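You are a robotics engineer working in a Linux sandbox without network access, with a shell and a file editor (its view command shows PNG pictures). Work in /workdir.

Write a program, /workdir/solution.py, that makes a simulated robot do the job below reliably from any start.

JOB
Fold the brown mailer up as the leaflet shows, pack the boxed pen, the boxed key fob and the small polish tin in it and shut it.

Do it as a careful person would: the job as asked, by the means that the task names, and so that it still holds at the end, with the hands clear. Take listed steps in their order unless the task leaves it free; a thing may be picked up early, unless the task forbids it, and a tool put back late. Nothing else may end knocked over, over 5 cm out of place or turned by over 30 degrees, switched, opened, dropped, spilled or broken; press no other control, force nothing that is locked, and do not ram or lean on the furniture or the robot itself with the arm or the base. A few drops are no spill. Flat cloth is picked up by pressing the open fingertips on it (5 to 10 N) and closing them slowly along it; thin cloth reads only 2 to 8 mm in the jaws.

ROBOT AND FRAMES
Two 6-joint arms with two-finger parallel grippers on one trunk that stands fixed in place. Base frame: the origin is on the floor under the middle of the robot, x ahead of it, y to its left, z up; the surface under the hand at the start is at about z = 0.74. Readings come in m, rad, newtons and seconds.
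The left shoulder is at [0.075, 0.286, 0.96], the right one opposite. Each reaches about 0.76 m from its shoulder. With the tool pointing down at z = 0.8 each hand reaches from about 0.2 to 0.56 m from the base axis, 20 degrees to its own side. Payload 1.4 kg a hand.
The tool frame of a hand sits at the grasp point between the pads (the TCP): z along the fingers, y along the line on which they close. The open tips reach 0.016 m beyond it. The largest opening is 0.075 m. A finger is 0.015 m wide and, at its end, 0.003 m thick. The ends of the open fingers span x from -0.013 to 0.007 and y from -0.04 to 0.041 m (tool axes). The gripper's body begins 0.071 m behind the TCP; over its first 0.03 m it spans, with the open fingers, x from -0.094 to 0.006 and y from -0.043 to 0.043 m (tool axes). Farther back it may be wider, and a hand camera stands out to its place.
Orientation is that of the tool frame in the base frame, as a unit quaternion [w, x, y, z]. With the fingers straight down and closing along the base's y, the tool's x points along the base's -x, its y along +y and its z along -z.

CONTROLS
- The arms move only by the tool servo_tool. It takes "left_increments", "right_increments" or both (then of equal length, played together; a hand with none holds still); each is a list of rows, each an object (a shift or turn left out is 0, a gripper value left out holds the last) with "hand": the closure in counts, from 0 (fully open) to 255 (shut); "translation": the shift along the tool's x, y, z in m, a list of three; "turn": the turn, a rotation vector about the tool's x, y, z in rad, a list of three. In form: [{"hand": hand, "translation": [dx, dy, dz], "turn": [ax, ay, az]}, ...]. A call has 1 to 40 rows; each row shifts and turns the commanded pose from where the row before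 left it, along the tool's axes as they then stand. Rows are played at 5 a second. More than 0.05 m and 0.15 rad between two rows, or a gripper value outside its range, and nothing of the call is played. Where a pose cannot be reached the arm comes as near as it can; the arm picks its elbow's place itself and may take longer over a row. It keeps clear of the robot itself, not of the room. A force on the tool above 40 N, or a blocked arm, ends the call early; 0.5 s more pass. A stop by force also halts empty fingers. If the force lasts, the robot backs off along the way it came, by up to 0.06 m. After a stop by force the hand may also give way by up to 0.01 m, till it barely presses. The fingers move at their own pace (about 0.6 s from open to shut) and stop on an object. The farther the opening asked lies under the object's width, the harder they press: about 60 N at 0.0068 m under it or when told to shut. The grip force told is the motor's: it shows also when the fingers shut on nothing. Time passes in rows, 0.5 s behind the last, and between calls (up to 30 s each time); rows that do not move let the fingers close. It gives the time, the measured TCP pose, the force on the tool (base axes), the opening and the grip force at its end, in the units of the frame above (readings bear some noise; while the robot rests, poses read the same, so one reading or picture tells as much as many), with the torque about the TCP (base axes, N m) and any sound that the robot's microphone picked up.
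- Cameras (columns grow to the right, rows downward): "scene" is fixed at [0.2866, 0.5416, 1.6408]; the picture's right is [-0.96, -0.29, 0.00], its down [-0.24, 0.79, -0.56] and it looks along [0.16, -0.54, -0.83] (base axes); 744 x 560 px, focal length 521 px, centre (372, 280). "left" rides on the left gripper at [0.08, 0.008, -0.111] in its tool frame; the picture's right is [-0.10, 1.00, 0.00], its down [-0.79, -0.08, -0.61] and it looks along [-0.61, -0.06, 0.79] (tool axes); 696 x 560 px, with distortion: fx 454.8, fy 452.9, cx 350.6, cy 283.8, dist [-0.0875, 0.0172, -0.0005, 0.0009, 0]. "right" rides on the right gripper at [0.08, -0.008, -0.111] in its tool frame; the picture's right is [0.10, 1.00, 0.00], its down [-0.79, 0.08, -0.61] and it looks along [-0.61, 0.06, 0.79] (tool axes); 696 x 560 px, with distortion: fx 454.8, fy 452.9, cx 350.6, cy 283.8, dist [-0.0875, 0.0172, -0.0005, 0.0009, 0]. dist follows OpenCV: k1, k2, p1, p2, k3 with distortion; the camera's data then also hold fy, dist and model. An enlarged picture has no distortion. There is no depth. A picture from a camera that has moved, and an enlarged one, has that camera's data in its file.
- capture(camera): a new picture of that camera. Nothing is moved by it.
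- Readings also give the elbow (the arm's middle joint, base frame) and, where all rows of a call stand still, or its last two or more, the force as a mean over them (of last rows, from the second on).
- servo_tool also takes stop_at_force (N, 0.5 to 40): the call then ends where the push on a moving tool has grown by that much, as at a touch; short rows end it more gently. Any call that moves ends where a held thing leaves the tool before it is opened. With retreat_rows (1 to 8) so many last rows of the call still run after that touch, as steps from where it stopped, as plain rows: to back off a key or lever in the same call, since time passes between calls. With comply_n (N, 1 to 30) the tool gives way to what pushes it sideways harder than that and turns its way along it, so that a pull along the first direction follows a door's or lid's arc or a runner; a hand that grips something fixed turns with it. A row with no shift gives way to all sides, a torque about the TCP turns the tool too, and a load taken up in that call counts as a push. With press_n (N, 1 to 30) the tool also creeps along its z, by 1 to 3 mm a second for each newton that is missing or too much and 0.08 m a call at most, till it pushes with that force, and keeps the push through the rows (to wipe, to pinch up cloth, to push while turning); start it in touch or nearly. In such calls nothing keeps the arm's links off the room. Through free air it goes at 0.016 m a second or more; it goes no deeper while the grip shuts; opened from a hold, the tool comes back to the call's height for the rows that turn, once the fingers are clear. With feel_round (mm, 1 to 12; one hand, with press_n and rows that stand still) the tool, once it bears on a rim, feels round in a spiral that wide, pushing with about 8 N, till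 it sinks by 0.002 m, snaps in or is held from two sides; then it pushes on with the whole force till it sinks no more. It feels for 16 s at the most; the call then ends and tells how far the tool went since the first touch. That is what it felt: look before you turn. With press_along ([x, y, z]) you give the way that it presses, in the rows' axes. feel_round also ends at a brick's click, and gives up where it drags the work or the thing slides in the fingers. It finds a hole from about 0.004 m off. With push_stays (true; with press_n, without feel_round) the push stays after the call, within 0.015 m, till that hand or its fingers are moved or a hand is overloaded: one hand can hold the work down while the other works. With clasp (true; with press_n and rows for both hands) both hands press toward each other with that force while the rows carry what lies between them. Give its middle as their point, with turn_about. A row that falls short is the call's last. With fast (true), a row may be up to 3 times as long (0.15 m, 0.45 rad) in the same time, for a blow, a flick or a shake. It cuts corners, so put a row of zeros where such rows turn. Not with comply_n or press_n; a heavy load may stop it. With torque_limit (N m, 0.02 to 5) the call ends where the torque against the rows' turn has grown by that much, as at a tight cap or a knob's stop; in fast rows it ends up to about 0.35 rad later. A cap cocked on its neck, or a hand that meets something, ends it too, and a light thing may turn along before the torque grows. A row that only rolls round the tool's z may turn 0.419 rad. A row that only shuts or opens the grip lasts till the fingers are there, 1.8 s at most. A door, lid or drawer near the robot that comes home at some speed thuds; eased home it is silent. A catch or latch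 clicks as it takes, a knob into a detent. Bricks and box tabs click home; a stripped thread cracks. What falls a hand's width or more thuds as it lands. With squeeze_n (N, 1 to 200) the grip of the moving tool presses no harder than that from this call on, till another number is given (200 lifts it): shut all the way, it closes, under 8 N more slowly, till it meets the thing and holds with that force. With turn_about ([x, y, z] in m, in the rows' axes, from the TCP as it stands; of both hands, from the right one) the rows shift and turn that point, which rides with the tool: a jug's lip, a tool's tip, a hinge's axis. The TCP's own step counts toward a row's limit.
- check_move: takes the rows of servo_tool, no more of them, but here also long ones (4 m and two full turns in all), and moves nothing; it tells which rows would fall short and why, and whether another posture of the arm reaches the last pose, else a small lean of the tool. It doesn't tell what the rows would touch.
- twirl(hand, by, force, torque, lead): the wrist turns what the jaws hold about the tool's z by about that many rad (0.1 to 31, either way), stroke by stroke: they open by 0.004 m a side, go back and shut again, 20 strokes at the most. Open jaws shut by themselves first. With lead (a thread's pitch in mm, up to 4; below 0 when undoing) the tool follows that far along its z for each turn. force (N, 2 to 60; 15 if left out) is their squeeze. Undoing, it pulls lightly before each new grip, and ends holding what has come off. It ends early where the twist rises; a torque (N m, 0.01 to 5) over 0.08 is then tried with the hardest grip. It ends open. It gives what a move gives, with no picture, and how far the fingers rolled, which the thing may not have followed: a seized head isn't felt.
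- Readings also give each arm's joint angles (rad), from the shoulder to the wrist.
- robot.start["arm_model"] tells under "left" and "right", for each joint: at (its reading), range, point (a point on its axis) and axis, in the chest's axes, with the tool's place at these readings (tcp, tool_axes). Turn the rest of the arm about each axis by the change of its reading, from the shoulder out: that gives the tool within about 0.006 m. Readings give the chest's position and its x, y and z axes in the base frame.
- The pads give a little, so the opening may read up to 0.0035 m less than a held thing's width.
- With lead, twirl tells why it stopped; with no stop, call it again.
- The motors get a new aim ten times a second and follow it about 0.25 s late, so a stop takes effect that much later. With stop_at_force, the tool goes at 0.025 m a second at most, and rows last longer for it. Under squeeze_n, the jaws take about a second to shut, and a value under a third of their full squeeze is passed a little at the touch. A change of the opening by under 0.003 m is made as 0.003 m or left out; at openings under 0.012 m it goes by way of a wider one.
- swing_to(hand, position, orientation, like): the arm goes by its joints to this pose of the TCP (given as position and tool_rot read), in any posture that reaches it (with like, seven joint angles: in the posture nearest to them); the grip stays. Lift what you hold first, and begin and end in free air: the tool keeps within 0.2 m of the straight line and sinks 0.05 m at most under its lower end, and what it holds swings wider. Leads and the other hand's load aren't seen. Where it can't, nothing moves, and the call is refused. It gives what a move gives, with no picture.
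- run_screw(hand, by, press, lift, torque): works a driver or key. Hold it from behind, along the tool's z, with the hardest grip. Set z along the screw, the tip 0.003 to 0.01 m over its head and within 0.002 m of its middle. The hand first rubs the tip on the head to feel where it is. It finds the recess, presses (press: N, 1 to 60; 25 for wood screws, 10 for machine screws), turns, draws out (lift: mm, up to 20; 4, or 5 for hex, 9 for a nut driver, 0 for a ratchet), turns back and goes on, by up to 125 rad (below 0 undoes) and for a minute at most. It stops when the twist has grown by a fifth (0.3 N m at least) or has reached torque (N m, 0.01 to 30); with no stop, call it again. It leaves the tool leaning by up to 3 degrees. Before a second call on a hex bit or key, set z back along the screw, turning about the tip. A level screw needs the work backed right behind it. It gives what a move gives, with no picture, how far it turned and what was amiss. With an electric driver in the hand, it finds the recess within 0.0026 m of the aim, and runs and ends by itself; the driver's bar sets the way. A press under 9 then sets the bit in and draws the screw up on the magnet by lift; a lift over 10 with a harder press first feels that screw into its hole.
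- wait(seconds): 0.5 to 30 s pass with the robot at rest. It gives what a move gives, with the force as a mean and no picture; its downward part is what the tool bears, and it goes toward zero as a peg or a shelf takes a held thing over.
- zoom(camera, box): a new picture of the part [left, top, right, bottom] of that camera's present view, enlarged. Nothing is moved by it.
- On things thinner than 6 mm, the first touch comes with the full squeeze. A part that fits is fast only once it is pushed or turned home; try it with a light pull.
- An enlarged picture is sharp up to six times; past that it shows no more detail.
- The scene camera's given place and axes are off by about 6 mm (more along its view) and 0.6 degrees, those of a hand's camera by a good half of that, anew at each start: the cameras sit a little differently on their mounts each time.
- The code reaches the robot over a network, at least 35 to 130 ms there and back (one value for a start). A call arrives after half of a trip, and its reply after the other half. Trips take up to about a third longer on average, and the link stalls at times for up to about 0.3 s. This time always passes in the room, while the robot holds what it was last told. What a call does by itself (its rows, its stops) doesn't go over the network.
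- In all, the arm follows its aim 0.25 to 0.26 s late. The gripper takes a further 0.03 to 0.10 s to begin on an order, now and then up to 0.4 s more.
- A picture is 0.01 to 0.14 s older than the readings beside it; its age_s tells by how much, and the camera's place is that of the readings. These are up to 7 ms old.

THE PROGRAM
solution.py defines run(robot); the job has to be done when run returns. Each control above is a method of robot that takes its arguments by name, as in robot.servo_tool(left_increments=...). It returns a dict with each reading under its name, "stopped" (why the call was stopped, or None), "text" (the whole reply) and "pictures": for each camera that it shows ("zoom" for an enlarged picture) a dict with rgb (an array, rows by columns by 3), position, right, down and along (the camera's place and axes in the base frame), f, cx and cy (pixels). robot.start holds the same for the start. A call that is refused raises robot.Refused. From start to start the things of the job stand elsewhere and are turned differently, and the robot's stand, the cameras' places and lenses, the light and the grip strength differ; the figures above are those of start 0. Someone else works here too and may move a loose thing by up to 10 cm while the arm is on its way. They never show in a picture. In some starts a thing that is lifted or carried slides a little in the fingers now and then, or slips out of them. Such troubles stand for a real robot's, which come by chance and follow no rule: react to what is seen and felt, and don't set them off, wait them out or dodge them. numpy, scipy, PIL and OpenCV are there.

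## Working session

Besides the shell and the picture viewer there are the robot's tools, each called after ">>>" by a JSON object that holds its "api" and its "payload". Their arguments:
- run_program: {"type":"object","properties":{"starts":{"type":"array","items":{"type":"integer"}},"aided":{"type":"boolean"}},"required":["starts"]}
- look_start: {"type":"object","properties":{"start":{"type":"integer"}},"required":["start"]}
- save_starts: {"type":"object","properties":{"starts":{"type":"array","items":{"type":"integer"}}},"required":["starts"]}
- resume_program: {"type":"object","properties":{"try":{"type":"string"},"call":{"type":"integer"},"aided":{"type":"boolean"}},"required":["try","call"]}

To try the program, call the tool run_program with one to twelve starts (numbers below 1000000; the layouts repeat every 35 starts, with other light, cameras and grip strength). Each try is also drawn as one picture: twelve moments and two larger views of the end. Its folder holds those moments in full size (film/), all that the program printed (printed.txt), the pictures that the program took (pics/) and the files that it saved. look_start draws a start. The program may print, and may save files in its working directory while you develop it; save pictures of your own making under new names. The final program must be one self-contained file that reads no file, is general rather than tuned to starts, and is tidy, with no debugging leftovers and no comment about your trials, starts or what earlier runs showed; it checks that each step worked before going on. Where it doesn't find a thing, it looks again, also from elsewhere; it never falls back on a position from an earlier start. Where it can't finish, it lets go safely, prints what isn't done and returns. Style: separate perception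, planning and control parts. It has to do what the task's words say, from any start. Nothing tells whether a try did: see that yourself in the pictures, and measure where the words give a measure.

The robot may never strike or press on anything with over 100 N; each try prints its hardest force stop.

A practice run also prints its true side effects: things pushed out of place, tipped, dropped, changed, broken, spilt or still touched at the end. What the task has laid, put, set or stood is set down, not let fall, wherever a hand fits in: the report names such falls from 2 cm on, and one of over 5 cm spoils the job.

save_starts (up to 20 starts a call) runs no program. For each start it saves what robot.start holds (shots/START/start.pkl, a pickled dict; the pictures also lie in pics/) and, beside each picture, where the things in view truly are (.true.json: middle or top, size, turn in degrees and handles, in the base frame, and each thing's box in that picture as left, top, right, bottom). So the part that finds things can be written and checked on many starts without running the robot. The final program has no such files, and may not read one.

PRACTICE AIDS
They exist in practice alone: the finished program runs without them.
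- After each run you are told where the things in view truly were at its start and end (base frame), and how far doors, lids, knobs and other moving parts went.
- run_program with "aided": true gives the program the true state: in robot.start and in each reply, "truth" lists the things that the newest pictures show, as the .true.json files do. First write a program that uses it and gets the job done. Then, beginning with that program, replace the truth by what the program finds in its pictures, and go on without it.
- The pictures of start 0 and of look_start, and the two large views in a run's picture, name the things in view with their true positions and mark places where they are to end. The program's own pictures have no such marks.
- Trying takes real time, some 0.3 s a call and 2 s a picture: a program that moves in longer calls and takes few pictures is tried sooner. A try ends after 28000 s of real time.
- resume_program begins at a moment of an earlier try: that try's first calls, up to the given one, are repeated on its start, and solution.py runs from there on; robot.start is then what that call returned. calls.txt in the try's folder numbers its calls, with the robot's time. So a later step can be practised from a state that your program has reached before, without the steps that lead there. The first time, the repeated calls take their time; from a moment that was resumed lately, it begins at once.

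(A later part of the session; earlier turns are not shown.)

```bash
cd /workdir; sed -n 441,830p src/moves.py
```

```text
class Flap(Sweep):
    """The fingers take the tuck flap by its faces and bend it while the lid leans back."""
    varied = ('grasp', 'spot', 'liking')
    width, reach = 0.04, 0.05

    def __init__(self, hand, world, end=120, recline=-60):
        super().__init__(hand, world, 'tuck flap', 'tuck flap', end)
        self.touch, self.recline = ['tuck flap'], recline - world.folds['lid']
        skew, facing, y = grid(np.arange(-45, 46, 15), (1, -1), (-0.04, 0, 0.04))
        self.grasp = rot(Z, skew * DEG) @ axes(-X, facing[:, None] * Y)
        self.spot = np.c_[np.full(len(y), 0.28), y, np.full(len(y), CARD / 2)]
        self.liking = -0.002 * np.abs(skew) - 2 * np.abs(y)

    @property
    def turn(self):
        return self.at(self.world)[..., :3, :3]

    def loaded(self, angle):
        share = (angle - self.start) / (self.end - self.start)
        return self.world.but(folds={self.name: angle, 'lid': self.world.folds['lid'] + share * self.recline})

    def relaxed(self, angle, share=1):
        world = super().relaxed(angle, share)
        bend = world.folds['lid'] - self.world.folds['lid']
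        return world.but(folds={'lid': world.folds['lid'] - share * 0.55 * bend})

    def at(self, world, off=0.0):
        return world.frames()[self.carrier] @ pose(self.grasp, self.spot) @ shift(-Z * (TIP + off))

    def clear(self, world):
        return self.at(world, 0.055)

    def push(self, angle):
        return -3 * self.bent(angle) * self.loaded(angle).frames()['lid'][:3, 2]


PITCHES = np.arange(-52.5, 53, 7.5)


def grasp_on_item(pitch):
    """Pose of the tool in the frame of the item that it holds across."""
    turn = rot(X, pitch * DEG) @ axes(-Z, Y)
    return pose(turn, np.multiply.outer(0.003 + 0.005 * np.abs(turn[..., 2, 0]), Z)) @ shift(-Z * TIP)


class Take(Move):
    """The fingers close across an item. One that is hard to reach is taken askew and turns as they close."""
    varied = ('pitch', 'tools', 'liking')

    def __init__(self, hand, world, name):
        self.hand, self.world, self.name, across = hand, world, name, ITEMS[name][0]
        self.width = min(across + 0.034, OPEN)
        yaws, skews = (np.arange(0, 360, 15), [0]) if name == 'tin' else ((0, 180), (-30, -15, 0, 15, 30))
        self.pitch, yaw, skew, tilt = grid(PITCHES, yaws, skews, (-14, -7, 0, 7, 14))
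        raised = np.outer(np.abs(np.sin(tilt * DEG)) * (across / 2 + 0.006), Z)
        turn = rot(Z, (yaw + skew) * DEG) @ rot(Y, tilt * DEG)
        self.tools = world.things[name].frame @ pose(turn, raised) @ grasp_on_item(self.pitch)
        self.liking = -0.002 * np.abs(self.pitch) - 0.015 * np.abs(skew) - 0.03 * np.abs(tilt)

    def above(self, height=0.05):
        return shift(Z * height) @ self.tools @ shift(-Z * height / 3)

    def stations(self):
        world = self.world.without(self.name)
        return [Station(self.tools, self.width, world, ['board', 'table', 'floor'], 0.03),
                Station(self.above(), self.width, self.world)]


def free_spots(world, name):
    """Where an item may be set down, as x, y, turn and liking: the pen at the back, the others side by side."""
    xs, ys, yaws = {'fob': (np.arange(-0.016, 0.031, 0.002), (-0.044, -0.036, -0.028, 0.028, 0.036, 0.044), (0, 180)),
                    'pen': (np.arange(0.024, 0.035, 0.002), (-0.006, 0, 0.006), (0, 180)),
                    'tin': (np.arange(-0.02, 0.029, 0.004), np.arange(-0.05, 0.051, 0.01), np.arange(0, 360, 30))}[name]
    x, y, yaw = grid(xs, ys, yaws)
    outlines = apply(world.place, outline_of_item(name) + np.c_[x, y, 0 * x + 0.01][:, None])
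    room = np.min([world.things[other].distance(outlines).min(1) for other in world.packed() if other != name]
                  + [np.full(len(x), 0.01)], 0)
    liking = 25 * room + {'pen': 60 * x - 10 * np.abs(y), 'fob': 10 * np.abs(y), 'tin': 0}[name]
    return np.c_[x, y, yaw, liking][room > 0.002]


class Put(Move):
    """The hand sets the item that it holds down in the mailer."""
    varied = ('pitch', 'put', 'liking')

    def __init__(self, hand, world, name, pitches, likings=0):
        self.hand, self.world, self.name, across = hand, world.without(name), name, ITEMS[name][0]
        spots, self.width = free_spots(world, name), across + 0.006
        tilts = (-20, -10, 0, 10, 20) if name == 'tin' else np.arange(-30, 31, 5)
        which, tilt, raised, where = grid(range(len(pitches)), tilts, (0.005, 0.013), range(len(spots)))
        x, y, yaw, liking = spots[where].T
        raised = np.maximum(raised, np.abs(np.sin(tilt * DEG)) * (across / 2 + 0.003) + 0.002)
        self.put = world.place @ pose(rot(Z, yaw * DEG) @ rot(Y, tilt * DEG), np.c_[x, y, CARD + raised])
        self.pitch = np.asarray(pitches)[which]
        self.liking = liking + np.broadcast_to(likings, len(pitches))[which] - 0.003 * np.abs(tilt) - 15 * raised

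    def at(self, height=0.0):
        """The way in leans towards the front, clear of the lid."""
        return shift(height * (Z - 0.25 * self.world.place[:3, 0])) @ self.put @ grasp_on_item(self.pitch)

    def cargo(self):
        return apply(inv(grasp_on_item(self.pitch)), outline_of_item(self.name, 16))

    def stations(self):
        return [Station(self.at(height), self.width, self.world, ['floor', 'table']) for height in (0, 0.03, 0.095)]


class Shut(Move):
    """The open fingers come down astride the fold between lid and tuck flap, and lead the flap into the box.

    The rear fingertip bears so near the lid's crease that it outweighs the flap's push, and the box stays put."""
    varied = ('lean', 'facing', 'first', 'upright', 'spot', 'liking')
    reach, rear, flap, tucked = 0.048, 0.0726, 115, 63

    def __init__(self, hand, world):
        self.hand, self.world = hand, world
        self.lean, self.facing, self.first, self.upright, y = grid(
            np.arange(-52.5, 53, 7.5), (1, -1), (0, 10, 20), (-10, -5, 0), (-0.02, 0, 0.02))
        self.spot = np.outer(y, Y)
        self.liking = -0.003 * np.abs(self.lean) - 0.002 * self.first - 0.03 * self.upright - 3 * np.abs(y)

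    def state(self, lid, flap):
        return self.world.but(folds={'lid': lid, 'tuck flap': flap})

    def states(self):
        """Lid angle, flap angle, and how far the rear finger stands off the lid, all along the move."""
        lid, flap = self.world.folds['lid'], self.world.folds['tuck flap']
        over = max(lid + 4, 21)
        return np.array([(lid, flap, 1), (lid + 0.3 * (over - lid), flap + 9, 1), (over, flap + 17, 1),
                         (over + 4, flap + 27, 0), (max(over + 6, 33), 100, 0), (max(over + 8, 41), self.flap, 0),
                         (54, self.flap, 0), (self.tucked, self.flap - 2, 0)])

    def holding(self, front, pitch, width):
        """Pose of the hand with its front fingertip at that point."""
        turn = rot(Y, -pitch * DEG)
        tips = pose(turn @ rot(X, self.lean * DEG) @ axes(-Z, np.multiply.outer(self.facing, Y)), front + self.spot)
        return self.world.place @ shift(turn[..., 0] * np.asarray(width)[..., None] / 2) @ tips @ shift(-Z * TIP)

    def at(self, lid, flap, apart):
        """Tool pose and opening with a fingertip on each side of the fold."""
        frames = panel_frames(self.state(lid, flap).folds)
        front = apply(frames['tuck flap'], PANELS['tuck flap'].hinge * X + X * self.reach)
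        early = np.interp(lid + flap, (40, 90), (1, 0))
        pitch = np.maximum(early * self.first + (1 - early) * self.upright, lid - 51)
        closing, normal = turned(rot(Y, -pitch * DEG), X), frames['lid'][:3, 2]
        chord = (apply(frames['lid'], X * 0.2) - front) @ normal / (closing @ normal)
        width = np.minimum(chord + apart * (OPEN - chord), OPEN)
        return self.holding(front, pitch, width), width

    def pressing(self, lid, rear, pitch=3):
        """Pose of the open hand whose rear fingertip bears on the lid so far behind the fold."""
        tip = apply(panel_frames(self.state(lid, 90).folds)['lid'], (PANELS['tuck flap'].hinge - rear) * X)
        return self.holding(tip - rot(Y, -pitch * DEG) @ X * OPEN, pitch, OPEN)

    def clear(self):
        behind = -self.world.frames()['tuck flap'][:3, 2] * 0.02
        return shift(behind + Z * 0.02) @ self.at(*self.states()[0])[0]

    def away(self):
        return shift(Z * 0.07) @ self.pressing(90, 0.04) @ shift(-Z * 0.04)

    def stations(self):
        touch = ['lid', 'tuck flap', 'front wall']
        leading = [(*self.at(*state), self.state(*state[:2])) for state in self.states()]
        return ([Station(tools, np.mean(width), world, touch, 0.06) for tools, width, world in leading]
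                + [Station(self.pressing(lid, rear), OPEN, self.state(lid, 92), touch, 0.06)
                   for lid, rear in ((80, self.rear), (90, 0.04))]
                + [Station(self.clear(), OPEN, self.world), Station(self.away(), OPEN, self.state(90, 90))])


def ranked(move, others=None):
    """The possible candidates, best first, with their merits."""
    merits = rate(move.hand, move.stations(), others)
    for spread in move.refinements:
        move = move.pick(np.argsort(-merits - move.liking)[:30]).scattered(spread)
        merits = rate(move.hand, move.stations(), others)
    order = np.argsort(-merits - move.liking)
    order = order[merits[order] > GOOD_ENOUGH]
    return move.pick(order), merits[order]


def best(move, others=None):
    """The best candidate of the move, after its score."""
    move, merits = ranked(move, others)
    return (merits[0] + move.liking[0], move.pick(0)) if len(merits) else NO_PLAN


def best_pair(move, holder, tries=14):
    """The best candidates of a move and of the other hand's hold that keep clear of each other, after their score."""
    move, merits = ranked(move)
    if not len(merits):
        return NO_PLAN
    holder, hold_merits = ranked(holder)
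    plan = NO_PLAN
    if len(hold_merits):
        some = np.unique(np.geomspace(1, len(hold_merits), 500).astype(int) - 1)
        holder, hold_merits = holder.pick(some), hold_merits[some]
        held = np.array([station.spheres(holder.hand, ...) for station in holder.stations()[:2]])
        for k in np.unique(np.geomspace(1, len(merits), tries).astype(int) - 1):
            one = move.pick(k)
            if merits[k] + one.liking + holder.liking.max() <= plan[0]:
                break
            both = np.minimum(np.minimum(hold_merits, merits[k]), merit(apart(held, one.swept()).min(0)))
            scores = np.where(both > GOOD_ENOUGH, both + holder.liking + one.liking - holder.strain(one), -np.inf)
            if scores.max() > plan[0]:
                plan = scores.max(), one, holder.pick(scores.argmax())
    return plan


class Gaze(Move):
    """The hand's camera looks from free air at a point, which shows so many rad above the picture's middle."""
    varied = ('tools', 'liking')

    def __init__(self, hand, world, point, mount, distances, steepest, above):
        turns = orientations(steepest, 15)
        which, distance = grid(range(len(turns)), distances)
        cameras = pose(turns[which] @ rot(X, -above), point - turns[which][:, :, 2] * distance[:, None])
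        self.hand, self.world, self.tools, self.liking = hand, world, cameras @ inv(mount), np.zeros(len(which))

    def stations(self):
        return [Station(tools, OPEN, self.world) for tools in (self.tools, self.tools @ shift(Z * 0.03))]


# ======================================================================================================================
# Planning: the next moves towards each goal. A plan is its score followed by its moves.
# ======================================================================================================================

PARKED = {'left': pose(rot(Z, 0.9) @ rot(Y, -0.3) @ axes(-Z, -X), [0.29, 0.58, 0.97]),
          'right': pose(rot(Z, -0.2) @ rot(Y, -0.3) @ axes(-Z, -X), [0.36, -0.4, 0.97])}
FLOOR_SPOTS = [(x, y) for x in (-0.03, -0.01, 0.01, 0.03) for y in (-0.08, -0.03, 0.03, 0.08)]


def top(plans):
    return max(plans, key=lambda plan: plan[0])


def first_of(plans):
    """The first plan that is good, else the best."""
    found = NO_PLAN
    for plan in plans:
        found = top([found, plan])
        if found[0] > 0.3:
            break
    return found


def lies_flat(side, world):
    return edge_height(world, f'{side} inner wall', (0, 0.249 * SIGN[side])) < 0.005


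def side_spots(side, world):
    spots = [(x, y * SIGN[side]) for x in (-0.04, -0.02, 0, 0.02, 0.04) for y in (0.125, 0.145, 0.165)]
    return spots if lies_flat(side, world) else []


def pressed(move, spots=()):
    """Plan for the move while the other hand presses on the floor or on one of the further spots."""
    return best_pair(move, Press(OTHER[move.hand], move.worlds(), FLOOR_SPOTS + list(spots)))


def clamped(move):
    return best_pair(move, Clamp(OTHER[move.hand], move.worlds()))


def plan_back_wall(world, peak):
    spots = [(0.2372, 0.112), (0.2345, 0.1195)]
    hook = partial(Hook, 'left', world, 'back wall', 'left lid wing', spots=spots, outward=(0.94, 0.34))
    if edge_height(world, 'left lid wing', spots[0]) < GAP_TO_HOOK:
        return first_of(pressed(hook(end)) for end in (45, 30))
    if world.folds['back wall'] < 22:
        return pressed(hook(min(peak, 90)))
    return pressed(hook(peak, width=0.032), side_spots('right', world))


def plan_propping(world):
    return first_of(top(pressed(Prop(hand, world, end)) for hand in HANDS) for end in (90, 60, 42))


def plan_front_wall(world, peak):
    spots = [(-0.1315, y) for y in (-0.075, -0.04, 0.04, 0.075)]
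    hook = partial(Hook, world=world, name='front wall', carrier='front wall', spots=spots, outward=(-1, 0))
    if world.folds['front wall'] < 22:
        return top(pressed(hook(hand, end=90)) for hand in HANDS)
    return top(pressed(hook(hand, end=peak, width=0.032), side_spots(OTHER[hand], world)) for hand in HANDS)


def plan_ear(name, world, peak):
    side = name.split()[0]
    return pressed(Ear(side, world, name, peak), side_spots(OTHER[side], world))


def plan_reclining(world):
    return top(clamped(Recline(hand, world, -14)) for hand in HANDS if is_locked(OTHER[hand], world))


def plan_side_wall(side, world):
    carrier, spots = f'{side} inner wall', [(x, 0.249 * SIGN[side]) for x in (0, -0.03, 0.03)]
    hook = partial(Hook, side, world, f'{side} outer wall', carrier, spots=spots, outward=(0, SIGN[side]))
    if edge_height(world, carrier, spots[0]) < GAP_TO_HOOK:
        return pressed(hook(30))
    return first_of(pressed(hook(end)) for end in (105, 76))


def is_locked(side, world):
    return sum(world.folds[name] for name in carried(f'{side} outer wall')) > 255


def plan_roll(side, world):
    if is_locked(OTHER[side], world):
        return clamped(Roll(side, world))
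    roll = Roll(side, world.but(folds={'front wall': 88}))
    plan = best_pair(roll, FrontClamp(OTHER[side], [world] + roll.worlds()))
    return plan if plan[1:] or world.folds['front wall'] < 76 else pressed(Roll(side, world))


def plan_wing(side, world):
    return clamped(Wing(side, world))


def plan_flap(world):
    return top(clamped(Flap(hand, world)) for hand in HANDS)


def plan_packing(name, world):
    for hand in HANDS[::-1]:
        take, merits = ranked(Take(hand, world, name))
        pitches, first = np.unique(take.pitch, return_index=True)
        score, *put = best(Put(hand, world, name, pitches, (merits + take.liking)[first] - 1)) if len(first) else NO_PLAN
        if put:
            return score, take.pick(first[list(pitches).index(put[0].pitch)]), put[0]
    return NO_PLAN


def plan_shutting(world):
    return top(best(Shut(hand, world)) for hand in HANDS)


def plan_drag(world, goal):
    """Holds with which the mailer slides to the goal: a clamp on a finished wall, or else a press of each hand."""
    worlds = [world.moved(place) for place in places_between(world.place, goal, 3)]
    if any(is_locked(side, world) for side in HANDS):
        return top(best(Clamp(side, worlds)) for side in HANDS if is_locked(side, world))
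    scores, presses = [], []
    for hand in HANDS[::-1]:
        ys = (0.07, 0.14, 0.21) if lies_flat(hand, world) else (0.04, 0.08)
        spots = [(x, y * SIGN[hand]) for x in (-0.02, 0, 0.03) for y in ys]
        press = Press(hand, worlds, spots, [-abs(abs(y) - 0.14) - abs(x) for x, y in spots])
        press.liking -= 3 * np.abs(press.turn[:, 2, 1])
        score, *press = best(press, presses[0].swept() if presses else None)
        if not press:
            return NO_PLAN
        scores, presses = scores + [score], presses + press
    return min(scores), *presses


def plan_lookout(arm, world, points, steepest, eyes, shunned, others):
    """A pose near the present joints from which the hand sees the points, out of the way of the other cameras."""
    hand, mount, joints, middle = arm.hand, arm.mount, arm.joints, (points.min(0) + points.max(0)) / 2
    gaze, merits = ranked(Gaze(hand, world, middle, mount, (0.35, 0.43), steepest, 0.26), others)
    if not len(merits):
        return PARKED[hand]
    cameras, spheres = gaze.tools @ mount, gaze.stations()[0].spheres(hand, ...)
    local = (points - cameras[:, None, :3, 3]) @ cameras[:, :3, :3]
    own = slice(2 * len(FINGER) + 12)
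    seen = ~hidden(local, 0, apply(inv(mount), hand_spheres(np.eye(4), OPEN)[own]), RADII[own] + 0.004)
    seen &= np.all(np.abs(local[..., :2]) < local[..., 2:] * [0.72, 0.58], -1)
    covered = sum(hidden(points, eye, spheres[:, RADII > 0.008], RADII[RADII > 0.008] + 0.02).mean(1) for eye in eyes)
    alike = np.max(unit(cameras[:, :3, 3] - middle) @ unit(np.array(eyes + shunned) - middle).T, 1)
    far = np.linalg.norm((world.chains[hand].solve(gaze.tools)[0] - joints) * [1, 1, 1, 0.5, 0.5, 0.3], axis=1)
    return gaze.tools[np.argmax(merits + 2 * seen.mean(1) - 4 * covered - 5 * np.maximum(alike - 0.8, 0) - 0.2 * far)]


def plan_sightings(hand, world, mount, others, count=7):
    """Poses, with postures as unlike as may be, from which the hand sees the flat blank from close by."""
    gazes = [ranked(Gaze(hand, world, apply(world.place, [x, y * SIGN[hand], 0]), mount, (0.24, 0.3), 45, 0.12), others)
             for x, y in ((0, 0.1), (0.12, 0.06), (0, -0.05))]
    tools = np.concatenate([gaze.tools[merits > 0.7] for gaze, merits in gazes])
    if len(tools) < count:
        raise Trouble(f'the {hand} hand cannot get over the mailer')
    joints = world.chains[hand].solve(tools)[0] * [1.5, 1.5, 1.5, 1, 1, 0.6]
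    chosen = [np.linalg.norm(joints - joints.mean(0), axis=1).argmin()]
    while len(chosen) < count:
        chosen.append(np.linalg.norm(joints[:, None] - joints[chosen], axis=2).min(1).argmax())
    return tools[sorted(chosen, key=lambda k: joints[k, 5])]
```

```bash
cd /workdir; sed -n 262,287p src/job.py; cat dev/lab.py; diff /tmp/src_before_D/moves.py src/moves.py; diff /tmp/src_before_D/job.py src/job.py;  diff /tmp/src_before_D/plan.py src/plan.py
```

```text
            self.body.send({arm.hand: arm.aims(path, [pulls[arm]] * len(path)) for arm, path in paths.items()})
            lags = {arm: max(-arm.error() @ way, 0) for arm, way in ways.items()}
            for holder in holders:
                self.note('dragged', holder)
            if max(lags.values()) < 0.004:
                break
            for arm, way in ways.items():
                paths[arm], pulls[arm] = [arm.goal] * 2, pulls[arm] + way * min(0.5 * lags[arm] / arm.give(way), 1.2)
        self.world.things, self.world.place = self.world.moved(goal).things, goal
        for holder in holders:
            self.let_go(holder)

    def engage(self, move):
        """Bring the finger from its clear pose to the panel."""
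        body, hand = self.body, move.hand
        near, there = move.at(move.world, 0.015), move.at(move.world)
        if move.on_table:
            body.go(hand, shift(Z * 0.005) @ near)
            body.settle(hand)
            body.go(hand, shift(-Z * 0.002) @ near, step=0.003)
            body.bear(hand, -2 * Z)
            body.go(hand, shift(-Z * 0.002) @ there, step=0.003, force=-2 * Z)
            body.bear(hand, 7 * move.inward(move.start) - 2 * Z)
            body.bear(hand, move.push(move.start) - Z)
        else:
            body.go(hand, near)
import os;os.environ['OMP_NUM_THREADS']=os.environ['OPENBLAS_NUM_THREADS']='1'
import sys,pickle,traceback,functools,time
HERE=os.path.dirname(os.path.dirname(os.path.abspath(__file__)));sys.path.insert(0,HERE+'/src');sys.path.insert(0,HERE+'/dev')
from job import *
cv2.setNumThreads(1)
np.set_printoptions(precision=1,suppress=True,linewidth=220)
SHORT={n:''.join(w[0] for w in n.split()).upper()+('g' if 'wing' in n else '') for n in PANELS}
NAMES={'pen':'boxed pen','fob':'boxed key fob','tin':'small polish tin'}
JOBS=[];MID={n:np.r_[(p.outline.max(0)+p.outline.min(0))/2,CARD/2] for n,p in PANELS.items()}
def show(folds): return ' '.join('%s%.0f'%(SHORT[n],a) for n,a in folds.items() if abs(a)>1.5)
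def xyz(P): return '(%.3f %.3f %.1f)'%(*P[:2,3],heading(P)/DEG)
class Spy:
    "counts calls and keeps the truth and the last pictures"
    def __init__(s,robot,n=0,truth=None):
        s.robot=robot;s.n=n;s.truth=truth or {};s.start=robot.start;s.Refused=robot.Refused;s.fresh=set();s.pics={};s.note(robot.start)
    def note(s,r):
        s.clock=r.get('clock',s.__dict__.get('clock',0))
        for t in r.get('truth') or []:
            o=s.truth.get(t['name'])
            if o and 'tilt' in t and 'centre' in t and t['name'].split()[0] in('brown','boxed','small','order'):
                d=(np.array(t['centre'])-o['centre'])*1e3;a=t['yaw']-o['yaw']
                if np.abs(d).max()>3.5 or abs(a)>2.5: print('   moved',s.n,t['name'].split()[-1],d,'yaw%+.0f tilt%.0f'%(a,t['tilt']))
        for t in r.get('truth') or []: k=t['name'].replace('brown mailer ','');s.truth[k]=t;s.fresh.add(k)
    def __getattr__(s,name):
        def f(**kw):
            if name not in('capture','zoom'): s.fresh=set()
            s.n+=1;r=getattr(s.robot,name)(**kw);s.note(r);s.last=r
            if name in('capture','zoom'): s.pics[kw['camera']]=r['pictures']['zoom' if name=='zoom' else kw['camera']]
            if name=='servo_tool' and s.__dict__.get('film'):
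                os.makedirs('mine',exist_ok=True);z=s.robot.zoom(camera='scene',box=s.film);s.n+=1;cv2.imwrite('mine/%04d.jpg'%s.n,z['pictures']['zoom']['rgb'][...,::-1])
            big={h:int(np.linalg.norm(r[h+'_force'])) for h in HANDS if h+'_force' in r and np.linalg.norm(r[h+'_force'])>30}
            if big: print('   FORCE',s.n,big)
            if r.get('heard'): print('   SOUND',s.n,r.get('heard'))
            for k,v in r.items():
                if v and ('out of reach' in k or k=='stopped'): print('   !!',s.n,k,str(v)[:200])
            return r
        return f
def packed_pic(p):
    q=dict(p);q['rgb']=cv2.imencode('.jpg',np.ascontiguousarray(p['rgb'][...,::-1]),[cv2.IMWRITE_JPEG_QUALITY,98,cv2.IMWRITE_JPEG_SAMPLING_FACTOR,cv2.IMWRITE_JPEG_SAMPLING_FACTOR_444])[1];return q
def unpacked_pic(p):
    q=dict(p);q['rgb']=np.ascontiguousarray(cv2.imdecode(p['rgb'],1)[...,::-1]);return q
class Lab(Job):
    D=np.eye(4);k=0;looks=0
    @property
    def spy(s): return s.body.robot
    def __init__(s,robot):
        super().__init__(robot);s.body.robot=Spy(robot);JOBS.append(s)
    def note(s,tag,move=None,trim=0):
        e=''
        if move is not None:
            a=s.arms[move.hand];e=s.world.place[:3,:3].T@(a.error()+trim)*1e3
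            e='%s F%s k%.1f'%(e,s.world.place[:3,:3].T@a.felt(),getattr(move,'stiffer',0));t=s.spy.truth
            e+=' '+show({n:t[n]['now'] for n in PANELS if n in s.spy.fresh and (n in carried(getattr(move,'name',0) if getattr(move,'name',0) in PANELS else 'lid') or n in('front wall','back wall'))})
        print(' ',tag,s.spy.n,'%.0fs'%s.spy.clock,e)
    def record(s,tag,*cams,fit=None,state=None):
        r=dict(tag=tag,n=s.spy.n,pics={c:packed_pic(s.spy.pics[c]) for c in cams},prior=(s.world.place,dict(s.world.folds),{k:v.frame for k,v in s.world.things.items()}),tints=dict(s.tints),seen=s.seen,state=state,
               arms={h:dict(joints=a.joints,tool=a.tool,mount=a.mount,width=a.width,spheres=arm_spheres(a.chain,a.joints,a.width)) for h,a in s.arms.items()},D=s.D,scene_fix=s.scene_fix,truth={k:s.spy.truth[k] for k in s.spy.fresh})
        os.makedirs('looks',exist_ok=True);pickle.dump(r,open('looks/%04d_%s.pkl'%(s.spy.n,tag),'wb'))
        if fit:
            F=dict(zip(HINGES,state[4:]));P=frames_of(state)[0];t=r['truth'];e=show({n:t[n]['now']+.01 for n in HINGES if n in t and abs(t[n]['now']-F[n])>4})
            print('LOOK' if tag=='look' else '  confirm',s.spy.n,'%.0fs'%s.spy.clock,'sh%.2f n%d d%.0f'%(fit.share,fit.found,1e3*displacement(P,s.world.place)),*([xyz(P),'r%.0f'%state[3],show(F),'| true',e,'| real %.0f cpu %.0f'%(time.time()-T0,time.process_time())] if tag=='look' else []))
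    def find_items(s):
        super().find_items();s.save('%04d'%s.spy.n,False);print('ITEMS',*['%s %s'%(k,xyz(v.frame)) for k,v in s.world.things.items() if k!='leaflet'],s.world.packed())
    def observe(s,*a):
        super().observe(*a);s.save('%04d'%s.spy.n,False)
    def film(s,pad=.03):
        s.spy.film=[int(e) for e in s.scene.box_round(apply(inv(s.scene_fix),np.r_[s.rim()+pad,s.rim()-pad]))]
    def work(s,last=99):
        for k,step in enumerate(s.steps()):
            if k>last: return
            if k>=s.k: s.k=k;s.achieve(step)
        for h in HANDS: s.park(h)
        print('DONE')
    def save(s,name,say=True):
        spy=s.spy;s.body.robot=None;os.makedirs('ck',exist_ok=True);d={k:v for k,v in s.__dict__.items() if k!='scene'}
        d['scene']=View.__new__(View);d['scene'].__dict__.update({k:getattr(s.scene,k) for k in('pose','focal','centre','size')})
        pickle.dump((d,spy.n,spy.truth),open(f'ck/{name}.pkl','wb'));s.body.robot=spy
        if say: print('CK',name,spy.n)
    def tell(s,goal,score,*moves):
        print('PLAN',goal,'%.2f'%score)
        for m in moves:
            if not hasattr(m,'turn') or not hasattr(m,'spot'): print('   ',type(m).__name__,m.hand,{k:np.round(getattr(m,k),3).tolist() for k in m.varied if np.size(getattr(m,k))<4});continue
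            R=m.turn if isinstance(m,Clamp) else s.world.place[:3,:3].T@m.turn
            print('   ',type(m).__name__,m.hand,'%.0f'%getattr(m,'end',0),'z',R[:,2]*10,'x',R[:,0]*10,'spot',m.spot*1e3,'f%.2f'%np.linalg.norm(getattr(m,'follow',0)))
T0=time.time()
def restore(robot,path,cls=Lab):
    d,n,truth=pickle.load(open('/workdir/runs/'+path,'rb'));j=cls.__new__(cls);j.__dict__.update(d);j.body.robot=Spy(robot,n,truth);JOBS.append(j);return j
def quiet(f):
    @functools.wraps(f)
    def g(robot):
        global T0
        out=sys.stdout;sys.stdout=open('log.txt','w',buffering=1);T0=time.time();print(os.getcwd(),time.ctime())
        try: f(robot)
        except Exception as e:
            print(''.join(traceback.format_exception(e)[-4:])[-900:]);out.write('EXC '+repr(e)[:200]+'\n')
            for j in JOBS[-1:]: j.save('fail')
        finally: print('real %.0f cpu %.0f'%(time.time()-T0,time.process_time()));sys.stdout=out
    return g
def load(path):
    d,n,truth=pickle.load(open('/workdir/runs/'+path,'rb'));j=Lab.__new__(Lab);j.__dict__.update(d);j.truth=truth;return j
def why(move,n=3,others=None):
    "the limiting item of the best candidates"
    h=move.hand;st=move.stations();ch=st[0].world.chains[h];sol=[ch.solve(s.tools) for s in st];mg=np.min([m for q,m in sol],0)
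    me=rate(h,st,others);print('cands',len(mg),'reachable',(mg>.05).sum(),'ok',(me>GOOD_ENOUGH).sum())
    for k in np.argsort(-np.where(mg>.05,2+me,mg))[:n]:
        items=[]
        for i,s in enumerate(st):
            sp=s.spheres(h,k);touch,reach=s.contact+((),.02)[len(s.contact):]
            D={name:sl.distance(sp)-RADII for name,sl in s.world.slabs().items()};D['table']=sp[:,2]-TABLE-RADII;D['stand']=STAND.distance(sp)-RADII+(DEPTHS<-.5)
            for name,d in D.items():
                if name in touch: d=np.where(DEPTHS>TIP-reach,d+1,d)
                items.append((d.min(),i,name,DEPTHS[d.argmin()]))
        R=st[-1].world.place[:3,:3].T@st[0].tools[k][:3,:3];w=min(items)
        print('  merit %.2f margin %.2f z'%(me[k],mg[k]),R[:,2]*10,'x',R[:,0]*10,'%.4f st%d %s depth %.3f'%w)
6c6
< KEPT_SHARE, ELASTIC = 0.6, 12
---
> KEPT_SHARE, ELASTIC, UPRIGHT = 0.6, 12, 80
37c37
<     liking = 0
---
>     liking, aside = 0, np.zeros(3)
113c113
<         first, last = self.worlds[0], self.worlds[-1]
---
>         ends = (shift(self.aside), self.worlds[0]), (np.eye(4), self.worlds[-1])
115,116c115,116
<                 + [Station(self.at(world.place), self.width, world, self.touch, 0.08) for world in (first, last)]
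<                 + [Station(self.clear(world.place), self.width, world) for world in (first, last)])
---
>                 + [Station(off @ self.at(world.place), self.width, world, self.touch, 0.08) for off, world in ends]
>                 + [Station(off @ self.clear(world.place), self.width, world) for off, world in ends])
120c120
<     """The fingers take the front wall and hold it upright."""
---
>     """The fingers come down astride the leaning front wall and set it upright."""
125a126
>         self.aside = -0.055 / np.tan(worlds[0].folds['front wall'] * DEG) * worlds[0].place[:3, 0]
158a160,161
>             if name in ('front wall', 'back wall') and self.start > 50:
>                 rest = max(rest, min(folds[name], UPRIGHT))
314,330d316
< class Rock(Push):
<     """Pressing on the raised lid rocks the blank on its back crease, so that its front comes off the table."""
< 
<     def __init__(self, hand, world):
<         spots = [(x, y * SIGN[hand]) for x in (0.16, 0.18) for y in (0.02, 0.06)]
<         super().__init__(hand, world, 'back wall', 'lid', world.folds['back wall'] - 17, spots)
< 
<     def loaded(self, angle):
<         return rocked(self.world, self.start - angle)
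< 
<     def relaxed(self, angle, share=1):
<         return self.loaded(angle + share * (self.start - angle))
< 
<     def resistance(self, angle):
<         return -0.3
< 
< 
345c331
<     """A finger goes under the front wall while the blank is rocked, and bears it when the floor is pressed down."""
---
>     """A finger goes under the front wall of the tipped blank, and bears it when the floor is pressed down."""
348c334,335
<     def __init__(self, hand, rock):
---
>     def __init__(self, hand, world, end):
>         start = np.arcsin(np.clip(front_gap(world) - 0.006, 0.012, 0.032) / HEIGHT) / DEG
350,352c337,339
<         super().__init__(hand, rock.world.but(folds={'front wall': 27}), 'front wall', 'front wall', 42, spots, (-1, 0))
<         self.depth, self.reach, self.lifted = 0.018, 0.036, rock.loaded(rock.end)
<         self.liking = self.liking + 0.8 * self.turn[:, :, 2] @ self.world.place[:3, 0]
---
>         super().__init__(hand, world.but(folds={'front wall': start}), 'front wall', 'front wall', end, spots, (-1, 0))
>         self.depth, self.reach, self.lifted = 0.018, 0.036, tipped(world)
>         self.liking = self.liking + 0.8 * (self.turn[:, :, 2] @ world.place[:3, 0] - 0.55)
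355c342
<         return np.arange(25, 51, 5), np.arange(-30, 31, 10), (-20, -10, 0, 10, 20), (0,)
---
>         return np.arange(25, 51, 5), np.arange(-30, 31, 10), (-10, 0, 10), (0, 0.25, 0.5)
360,362d346
<     def relaxed(self, angle, share=1):
<         return self.loaded(angle + share * (KEPT_SHARE * (angle - ELASTIC) - angle))
< 
723,726d706
< def edge_height(world, carrier, spot):
<     return apply(panel_frames(world.folds)[carrier], np.r_[spot, 0])[2]
< 
< 
732c712,714
<     return pressed(hook(90)) if world.folds['back wall'] < 22 else pressed(hook(peak, width=0.032), side_spots('right', world))
---
>     if world.folds['back wall'] < 22:
>         return pressed(hook(min(peak, 90)))
>     return pressed(hook(peak, width=0.032), side_spots('right', world))
735,745c717,718
< def plan_rocking(world):
<     """One hand rocks the blank, the other props the front wall, and the first then presses the floor down."""
<     plans = [NO_PLAN]
<     for hand in HANDS:
<         score, *rock = best(Rock(hand, world))
<         if rock:
<             prop = Prop(OTHER[hand], *rock)
<             prop = prop.pick(rate(prop.hand, prop.stations()[:1], rock[0].swept()) > GOOD_ENOUGH)
<             other, *pair = best_pair(prop, Press(hand, prop.worlds(), [(x, y) for x, y in FLOOR_SPOTS if abs(x) < 0.02]))
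<             plans.append((min(score + 0.5, other), *rock, *pair))
<     return top(plans)
---
> def plan_propping(world):
>     return first_of(top(pressed(Prop(hand, world, end)) for hand in HANDS) for end in (90, 60, 42))
34c34
<         if fitting == len(views):
---
>         if len(sightings) == len(views) <= fitting + 1:
219c219
<         self.approach(holder, shift(Z * raised) @ holder.clear(place))
---
>         self.approach(holder, shift(Z * raised + holder.aside) @ holder.clear(place))
233c233
<         body, hand = self.body, clamp.hand
---
>         body, hand, aside = self.body, clamp.hand, clamp.aside
235c235
<         body.go(hand, clamp.at(place, 0.02 + raised), clamp.at(place))
---
>         body.go(hand, shift(aside) @ clamp.at(place, 0.02 + raised), shift(aside) @ clamp.at(place))
236a237,238
>         body.follow(hand, shift(np.linspace(aside, 0, 9)) @ clamp.at(place), width=np.linspace(clamp.width, 0.013, 9))
>         body.pinch(hand, 5)
239c241
<         if self.arms[hand].width > 0.016:
---
>         if not 0.0012 < self.arms[hand].width < 0.016:
332c334
<     def prop(self, rock, prop, holder):
---
>     def prop(self, prop, holder):
334,342c336,343
<         body, world, level = self.body, self.world, rock.world.place
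<         self.approach(rock, rock.clear(rock.world))
<         self.confirm(rock.hand)
<         self.engage(rock)
<         self.sweep(rock)
<         world.place = prop.lifted.place
<         body.travel(prop.hand, prop.clear(prop.world), prop.width)
<         body.go(prop.hand, prop.at(prop.world, 0.015), prop.at(prop.world))
<         body.settle(prop.hand)
---
>         body, hand, level = self.body, prop.hand, prop.world.place
>         raised = apply(prop.lifted.place, holder.spot)[2] - apply(level, holder.spot)[2]
>         self.approach(holder, shift(Z * raised) @ holder.clear(level))
>         body.travel(hand, prop.clear(prop.world), prop.width)
>         self.confirm(hand)
>         for off in (0.015, 0):
>             body.go(hand, prop.at(prop.world, off), step=0.006)
>             body.settle(hand, 0.002, 2)
344,349c345,347
<         self.withdraw(rock, rock.end)
<         world.place = rocked(rock.world, 10).place
<         body.travel(holder.hand, shift(Z * 0.015) @ holder.clear(level), holder.width)
<         self.press(holder, level, HOLDING, 0.015)
<         world.place = level
<         body.bear(prop.hand, prop.push(prop.start))
---
>         self.press(holder, level, HOLDING, raised)
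>         self.world.place = level
>         body.bear(hand, prop.push(prop.start))
364c362
<         for _ in range(12):
---
>         for _ in range(24):
383c381
<         for force in LOCKING:
---
>         for force in LOCKING + LOCKING[-1:] * 15:
534,535c532,535
<         yield self.wall_step(back, 25, 90, favourite=(0.37, 0.18, 25), tries=8)
<         yield Step('lift the front wall', folded(7.5, front), plan_rocking, self.prop, tries=5, good=0.95)
---
>         yield Step('bend the back wall', lambda world: front_gap(world) > 0.021, partial(plan_back_wall, peak=52), self.fold,
>                    (0.375, 0.18, 25), 8)
>         yield Step('bend the front wall', folded(6, front), plan_propping, self.prop, (0.39, 0.16, 25), 5, good=0.4)
>         yield self.wall_step(back, 25, 90, favourite=(0.375, 0.18, 25), tries=6)
537c537,538
<         yield self.wall_step(front, 70, 154, tries=6)
---
>         yield self.wall_step(front, 36, 90, tries=6)
>         yield self.wall_step(front, 70, 150, tries=3, vital=False)
542c543
<                            needs=[self.upright(wall, 62)])
---
>                            needs=[self.upright(wall, 61)])
545c546
<                        self.fold, (0.42, 0.17, 0), 8, needs=[self.upright(back, 62), self.upright(front, 62)])
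---
>                        self.fold, (0.42, 0.17, 0), 8, needs=[self.upright(back, 61), self.upright(front, 61)])
547c548
<         for side, needs in zip(sides, ([self.upright(back, 75)], [reclining])):
---
>         for side, needs in zip(sides, ([self.upright(front, 68), self.upright(back, 75)], [reclining])):
116a117,131
> def edge_height(world, carrier, spot):
>     return apply(panel_frames(world.folds)[carrier], np.r_[spot, 0])[2]
> 
> 
> def tipped(world):
>     """The blank as it rests while its back wall is bent only a little: tipped back on to its lid."""
>     angle = np.arcsin(edge_height(world, 'tuck flap', (0.316, 0)) / (0.316 - HALF_DEPTH)) / DEG
>     return rocked(levelled(world), np.clip(angle, 0, world.folds['back wall']))
> 
> 
> def front_gap(world):
>     """How far the front wall's edge is above the table when the blank is tipped."""
>     return apply(tipped(world).frames()['front wall'], [-0.1315, 0, 0])[2] - TABLE
> 
> 
```

```bash
cd /workdir; cat dev/dry.py dev/layouts.py dev/sum.sh dev/ed.py
```

```text
"plans the whole job on saved layouts with an ideal robot"
import sys,os,json;sys.path.insert(0,'/workdir/dev')
from lab import *
from layouts import layout_world
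class R:
    Refused=KeyError
def send(s,aims,widths=(),**o):
    s.robot.n+=1;s.robot.clock+=.5+.2*len(next(iter(aims.values())));s.clicks+=1
    for h in aims:
        a=s.arms[h];a.motors=a.chain.solve(a.goal)[0]
        if h in dict(widths): a.opening=a.width=dict(widths)[h][-1]
        m=min(a.chain.solve(a.goal)[1],1)
        if m<0: print('UNREACH',h,m)
Body.send=send;Arm.tool=property(lambda s:s.__dict__.get('goal',s.reading))
class Dry(Lab):
    def spot_item(s,*a): return np.eye(4)
    def find_items(s): pass
    def note(s,tag,move=None,trim=0):
        if move is None: print(tag)
    def confirm(s,*a): pass
    def take(s,m):
        p=Body.pinch
        def pinch(b,h,*a): p(b,h,*a);b.arms[h].width=b.arms[h].opening=ITEMS[m.name][0]
        Body.pinch=pinch;super().take(m);Body.pinch=p
    def achieve(s,step):
        g=s.goal;s.goal=step.goal+(' lift' if step.tries==8 and 'back' in step.goal else '');super().achieve(step);s.goal=g
    def observe(s):
        w=s.world;F=w.folds;goal=s.goal
        if 'wall lift' in goal: F.update({'back wall':5 if F['back wall']<20 else 29,'lid':0 if F['back wall']<20 else 6,'left lid wing':0})
        if 'lift the front' in goal and F['front wall']>3: F['front wall']=11
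        if goal=='fold up the back wall' and F['back wall']>60: F.update({'back wall':78,'lid':9,'left lid wing':0})
        if 'front wall' in goal and F['front wall']>72: F['front wall']=78
        if ' ear' in goal:
            for e,a in(('back',71),('front',77)):
                if max(F[f'{h} {e} ear'] for h in HANDS)>50: F[f'{e} wall']=a
        for h in HANDS:
            if f'fold up the {h}' in goal and 1<F[f'{h} outer wall']<15: F.update({f'{h} outer wall':0,f'{h} wall top':16,f'{h} inner wall':0})
        if 'roll' in goal and any(is_locked(h,w) for h in HANDS): F.update({'back wall':88,'front wall':88})
        pts=apply(w.place,rim_of(w.folds,.07));s.go_to_lookouts({h:pts for h in HANDS})
        print('LOOK %.0fs'%s.spy.clock,xyz(w.place),show(F),'cpu %.0f'%time.process_time(),*[(a.goal@a.mount)[:3,3]*100 for a in s.arms.values()])
def go(n):
    sys.stdout=open(f'/tmp/dry{n}.txt','w',buffering=1)
    r=R();r.start=pickle.load(open(f'/workdir/shots/{n}/start.pkl','rb'));j=Dry(r);w=layout_world(n)
    j.world.__dict__.update({k:v for k,v in w.__dict__.items() if k!='chains'});
    try:
        for h in HANDS: j.park(h)
        j.goal='';j.observe();j.work()
    except Exception as e: print(''.join(traceback.format_exception(e)[-3:])[-700:])
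if __name__=='__main__':
    from multiprocessing import Pool
    with Pool(2,maxtasksperchild=1) as p: p.map(go,[int(a) for a in sys.argv[1:]],1)
import sys,json,glob
from lab import *
def layout(n):
    t={}
    for f in glob.glob(f'/workdir/shots/{n}/pics/*.true.json'):
        d=json.load(open(f));d=d if isinstance(d,list) else d.get('things',d)
        for e in d: t[e['name']]=e
    return t
NAMES={'pen':'boxed pen','fob':'boxed key fob','tin':'small polish tin'}
def true_things(t):
    T={k:slab_of(k,pose(rot(Z,t[n]['yaw']*DEG),np.array(t[n]['centre'])-[0,0,.008])) for k,n in NAMES.items() if n in t}
    return T
def board_from(things):
    ref=layout(17);R=true_things(ref);b=ref['order board'];k='pen' if 'pen' in things else 'fob';D=things[k].frame@inv(R[k].frame)
    return Slab.block(D@on_table(*b['centre'][:2],b['yaw']*DEG),*BOARD)
def layout_world(n):
    t=layout(n);m=t['brown mailer'];w=World();w.place=on_table(*m['centre'][:2],(m['yaw']+90)*DEG);w.things=true_things(t)
    R=true_things(layout(17));D=w.things['pen'].frame@inv(R['pen'].frame)
    w.things['board']=board_from(w.things)
    if 'tin' not in w.things: w.things['tin']=slab_of('tin',D@R['tin'].frame)
    w.things['leaflet']=backdrop(w);w.table_edge=outline_of(w)[:,0].min();return w
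if __name__=='__main__':
  for n in range(23):
    t=layout(n);m=t['brown mailer'];b=t.get('order board')
    w=World();w.place=on_table(*m['centre'][:2],(m['yaw']+90)*DEG)
    s='%2d m %.2f %.2f %3d far %.2f'%(n,*m['centre'][:2],m['yaw']+90,outline_of(w)[:,0].max())
    if b:
        C=apply(on_table(*b['centre'][:2],b['yaw']*DEG),[(x,y,0) for x in(-.065,.065) for y in(-.125,.125)]);k=C[:,1].argmax()
        s+='  board %.2f %.2f %4d  x %.2f..%.2f  leftmost %.2f %.2f'%(*b['centre'][:2],b['yaw'],C[:,0].min(),C[:,0].max(),*C[k,:2])
    print(s)
#!/bin/bash
# compact story of a run: one line per step
awk '/^PLAN/{sub(/^PLAN /,"");gsub(/ the /," ");p=p" "$0} /TROUBLE|!!|SOUND|^geo.Trouble|Error|^DONE|^ITEMS/{print substr($0,1,170)} /^LOOK/{sub(/\| real.*/,"");gsub(/ (L|R)(WT|IW|LWg|FE|BE|OW)-?[0-9] /," ");gsub(/ (L|R)(WT|IW|LWg|FE|BE|OW)-?[0-9] /," ");gsub(/ TF-?[0-9] /," ");gsub(/ n[0-9]+ /," ");gsub(/ r0 /," ");sub(/\| true *$/,"");gsub(/LFE[789][0-9] LBE[789][0-9] /,"le ");gsub(/RFE[789][0-9] RBE[789][0-9] /,"re ");sub(/^LOOK/,"");print p">"$0;p=""}' /workdir/runs/$1/log.txt
def sub(f,a,b):
    f='/workdir/'+f;s=open(f).read();assert s.count(a)>=1,(f,a);open(f,'w').write(s.replace(a,b))
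def between(f,a,b,new):
    f='/workdir/'+f;s=open(f).read();i=s.index(a);k=s.index(b,i) if b else len(s);open(f,'w').write(s[:i]+new+s[k:])
```

```bash
cd /workdir; ls runs | tail -12; grep -n -A60 "PLAN roll" runs/094_start9/log.txt | cut -c1-170 | head -64
```

```text
092_start11
092_start17
092_start2
092_start5
092_start9
093_start9
094_start0
094_start11
094_start17
094_start2
094_start5
094_start9
266:PLAN roll the right inner wall over 0.71
267-    Roll right 228 z [ 7.4 -0.  -6.7] x [-6.7 -0.  -7.4] spot [  15. -228.    0.] f0.00
268-    FrontClamp left 0 z [ 0.3 -3.8 -9.2] x [ 0.   9.2 -3.8] spot [-63.  50.  46.] f0.00
269-  confirm 603 1222s sh0.89 n380 d1
270-   moved 606 mailer [4. 1. 0.] yaw-1 tilt0
271-  clamped 0.0024 608 1233s [ 1.  -0.7  1.4] F[-1.2 -0.2  0.7] k0.0 FW88 BW74 L9
272-  in 615 1245s [ 1.6 -4.6  3.2] F[ 1.8  1.2 -2.1] k1.0 FW88 BW74 ROW23 RWT30 RIW15
273-  stage 54 616 1247s [2.5 7.3 8.1] F[ 5.5  1.3 -6.8] k1.0 FW88 ROW55 RWT26 RIW12
274-  stage 77 617 1249s [1.1 2.  7.4] F[ 1.8  0.9 -3. ] k0.5 FW88 ROW73 RWT26 RIW13
275-  stage 104 618 1251s [1.1 5.6 7. ] F[ 1.4  0.9 -2.3] k0.5 FW88 ROW89 RWT29 RIW14
276-  stage 140 619 1253s [0.2 3.  7.6] F[ 1.7  0.8 -3.2] k0.5 FW88 ROW90 RWT44 RIW21
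277-  stage 170 620 1255s [-1.   3.9  7.6] F[ 2.   0.3 -3.9] k0.9 FW88 BW74 ROW90 RWT59 RIW30
278-  stage 200 621 1256s [-3.1  3.9  4.6] F[ 3.2  0.1 -7.4] k1.2 FW88 BW74 ROW90 RWT43 RIW78
279-  stage 228 622 1258s [-0.8 10.3 12.1] F[ 3.2 -2.4 -6. ] k1.3 FW88 BW74 ROW89 RWT37 RIW94
280-  settled 624 1260s [1.6 9.1 7.2] F[ 4.1 -4.5 -7.8] k1.7 FW88 BW74 ROW89 RWT34 RIW100
281-  pinch 0.0238 630 1269s [ 6.6  9.8 15.9] F[  9.3   2.4 -14.3] k1.7 FW88 BW77 ROW90 RWT38 RIW115
282-  pinch 0.0172 631 1272s [ 6.6  6.8 15.5] F[  9.5   2.7 -14.6] k1.7 FW88 BW78 ROW90 RWT45 RIW118
283-  pinch 0.0086 632 1275s [ 5.8  4.1 15.1] F[  8.6   3.1 -13.6] k1.7 FW88 BW80 ROW90 RWT54 RIW124
284-  press 10 0.0121 636 1280s [4.5 6.1 9.9] F[  0.8  -4.3 -10.9] k1.7 FW88 BW82 ROW90 RWT54 RIW122
285-  press 16 0.0117 637 1282s [ 4.4  6.7 10.4] F[  3.8  -3.1 -17.1] k1.7 FW88 BW82 ROW90 RWT56 RIW120
286-  press 22 0.0114 638 1283s [3.  5.7 7.5] F[  4.8  -3.3 -22.8] k1.7 FW88 BW82 ROW90 RWT59 RIW117
287-   FORCE 639 {'right': 30}
288-  press 28 0.0112 639 1284s [2.6 5.5 4.5] F[  5.2  -4.  -27.4] k1.7 FW88 BW82 ROW90 RWT64 RIW113
289-   FORCE 640 {'right': 30}
290-  press 28 0.0112 640 1285s [2.6 5.4 4.4] F[  5.2  -4.  -27.4] k1.7 FW88 BW83 ROW90 RWT66 RIW111
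291-   FORCE 641 {'right': 30}
292-  press 28 0.0112 641 1287s [2.6 5.3 4. ] F[  5.1  -4.  -27.2] k1.7 FW88 BW83 ROW90 RWT68 RIW109
293-   FORCE 642 {'right': 30}
294-  press 28 0.0112 642 1288s [2.8 5.4 4. ] F[  5.1  -4.  -27.1] k1.7 FW88 BW83 ROW90 RWT70 RIW108
295-   FORCE 643 {'right': 30}
296-  press 28 0.0112 643 1289s [2.8 5.4 4. ] F[  5.1  -4.1 -27.1] k1.7 FW88 BW83 ROW90 RWT70 RIW108
297-  press 28 0.0112 644 1290s [2.8 5.4 4. ] F[  5.   -4.1 -27.1] k1.7 FW88 BW83 ROW90 RWT70 RIW108
298-   FORCE 645 {'right': 31}
299-  press 28 0.0114 645 1292s [2.8 5.4 4. ] F[  5.1  -4.1 -27.1] k1.7 FW88 BW83 ROW90 RWT70 RIW108
300-  press 28 0.0114 646 1293s [2.8 5.4 4. ] F[  5.1  -4.1 -27.1] k1.7 FW88 BW83 ROW90 RWT70 RIW108
301-  press 28 0.0114 647 1294s [2.8 5.4 4. ] F[  5.   -4.1 -27. ] k1.7 FW88 BW83 ROW90 RWT70 RIW108
302-   FORCE 648 {'right': 30}
303-  press 28 0.0114 648 1295s [2.9 5.3 4. ] F[  5.   -4.1 -27. ] k1.7 FW88 BW83 ROW90 RWT70 RIW108
304-   FORCE 649 {'right': 30}
305-  press 28 0.0114 649 1296s [3.  5.2 4. ] F[  4.9  -4.1 -26.9] k1.7 FW88 BW83 ROW90 RWT70 RIW108
306-   FORCE 650 {'right': 30}
307-  press 28 0.0114 650 1298s [3.  5.2 4. ] F[  4.9  -4.1 -26.9] k1.7 FW88 BW83 ROW90 RWT70 RIW108
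308-   FORCE 651 {'right': 30}
309-  press 28 0.0114 651 1299s [3.  5.2 4. ] F[  4.9  -4.1 -26.9] k1.7 FW88 BW83 ROW90 RWT70 RIW108
310-   FORCE 652 {'right': 30}
311-  press 28 0.0114 652 1300s [3.1 5.2 4. ] F[  4.9  -4.1 -26.9] k1.7 FW88 BW83 ROW90 RWT70 RIW108
312-  press 28 0.0114 653 1301s [3.  5.2 3.9] F[  4.9  -4.1 -26.8] k1.7 FW88 BW83 ROW90 RWT70 RIW108
313-   FORCE 654 {'right': 30}
314-  press 28 0.0114 654 1302s [3.  5.2 3.9] F[  4.9  -4.1 -26.8] k1.7 FW88 BW83 ROW90 RWT70 RIW108
315-LOOK 665 1326s sh0.87 n721 d3 (0.423 0.149 5.8) r0 FW78 BW78 L9 LFE86 LBE82 LOW32 LWT13 LIW7 RFE92 RBE82 ROW52 RWT32 RIW80 | true LWT17 RIW72 | real 1120 cpu 191
316:PLAN roll the right inner wall over 0.63
317-    Roll right 228 z [ 6.7 -0.  -7.4] x [-7.4  0.  -6.7] spot [  15. -228.    0.] f0.00
318-    FrontClamp left 0 z [ 0.3 -3.8 -9.2] x [ 0.   9.2 -3.8] spot [-63.  50.  46.] f0.00
319-  confirm 668 1336s sh0.85 n317 d1
320-   moved 671 mailer [4. 1. 1.] yaw-1 tilt0
321-  clamped 0.0026 673 1345s [2.9 1.7 2.5] F[ 0.2 -1.1 -2.1] k0.0 FW87 BW76 L8
322-  in 680 1358s [-5.7  2.   1.7] F[ 2.9  0.4 -3.5] k1.0 FW88 ROW51 RWT40 RIW72
323-  stage 82 681 1360s [-0.2  9.5 10.3] F[ 2.7  1.1 -4.2] k1.0 FW88 BW82 ROW73 RWT40 RIW72
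324-  stage 112 682 1362s [ 2.6 10.3 18.7] F[ 4.9 -0.6 -9.3] k0.7 FW88 ROW79 RWT39 RIW72
325-  stage 142 683 1364s [10.1 15.5 25. ] F[ 1.3 -2.6 -6.4] k1.3 FW88 BW90 ROW80 RWT37 RIW74
326-  TROUBLE the right inner wall is stuck 683 1364s 
327-LOOK 694 1385s sh0.85 n718 d4 (0.425 0.152 5.7) r0 FW79 BW75 L8 LFE87 LBE83 LOW25 LWT15 LIW7 RFE92 RBE87 ROW52 RWT28 RIW82 | true RIW72 | real 1182 cpu 193
328:PLAN roll the right inner wall over 0.66
329-    Roll right 228 z [ 6.7  0.  -7.4] x [-7.4 -0.  -6.7] spot [  15. -228.    0.] f0.00
```

```bash
cd /workdir; grep -l SOUND runs/*/log.txt 2>/dev/null | head -20; grep -l SOUND runs/*/printed.txt | head -20
```

```text
runs/073_start17/log.txt
runs/074_start17/log.txt
runs/076_start17/log.txt
runs/078_start17/log.txt
```

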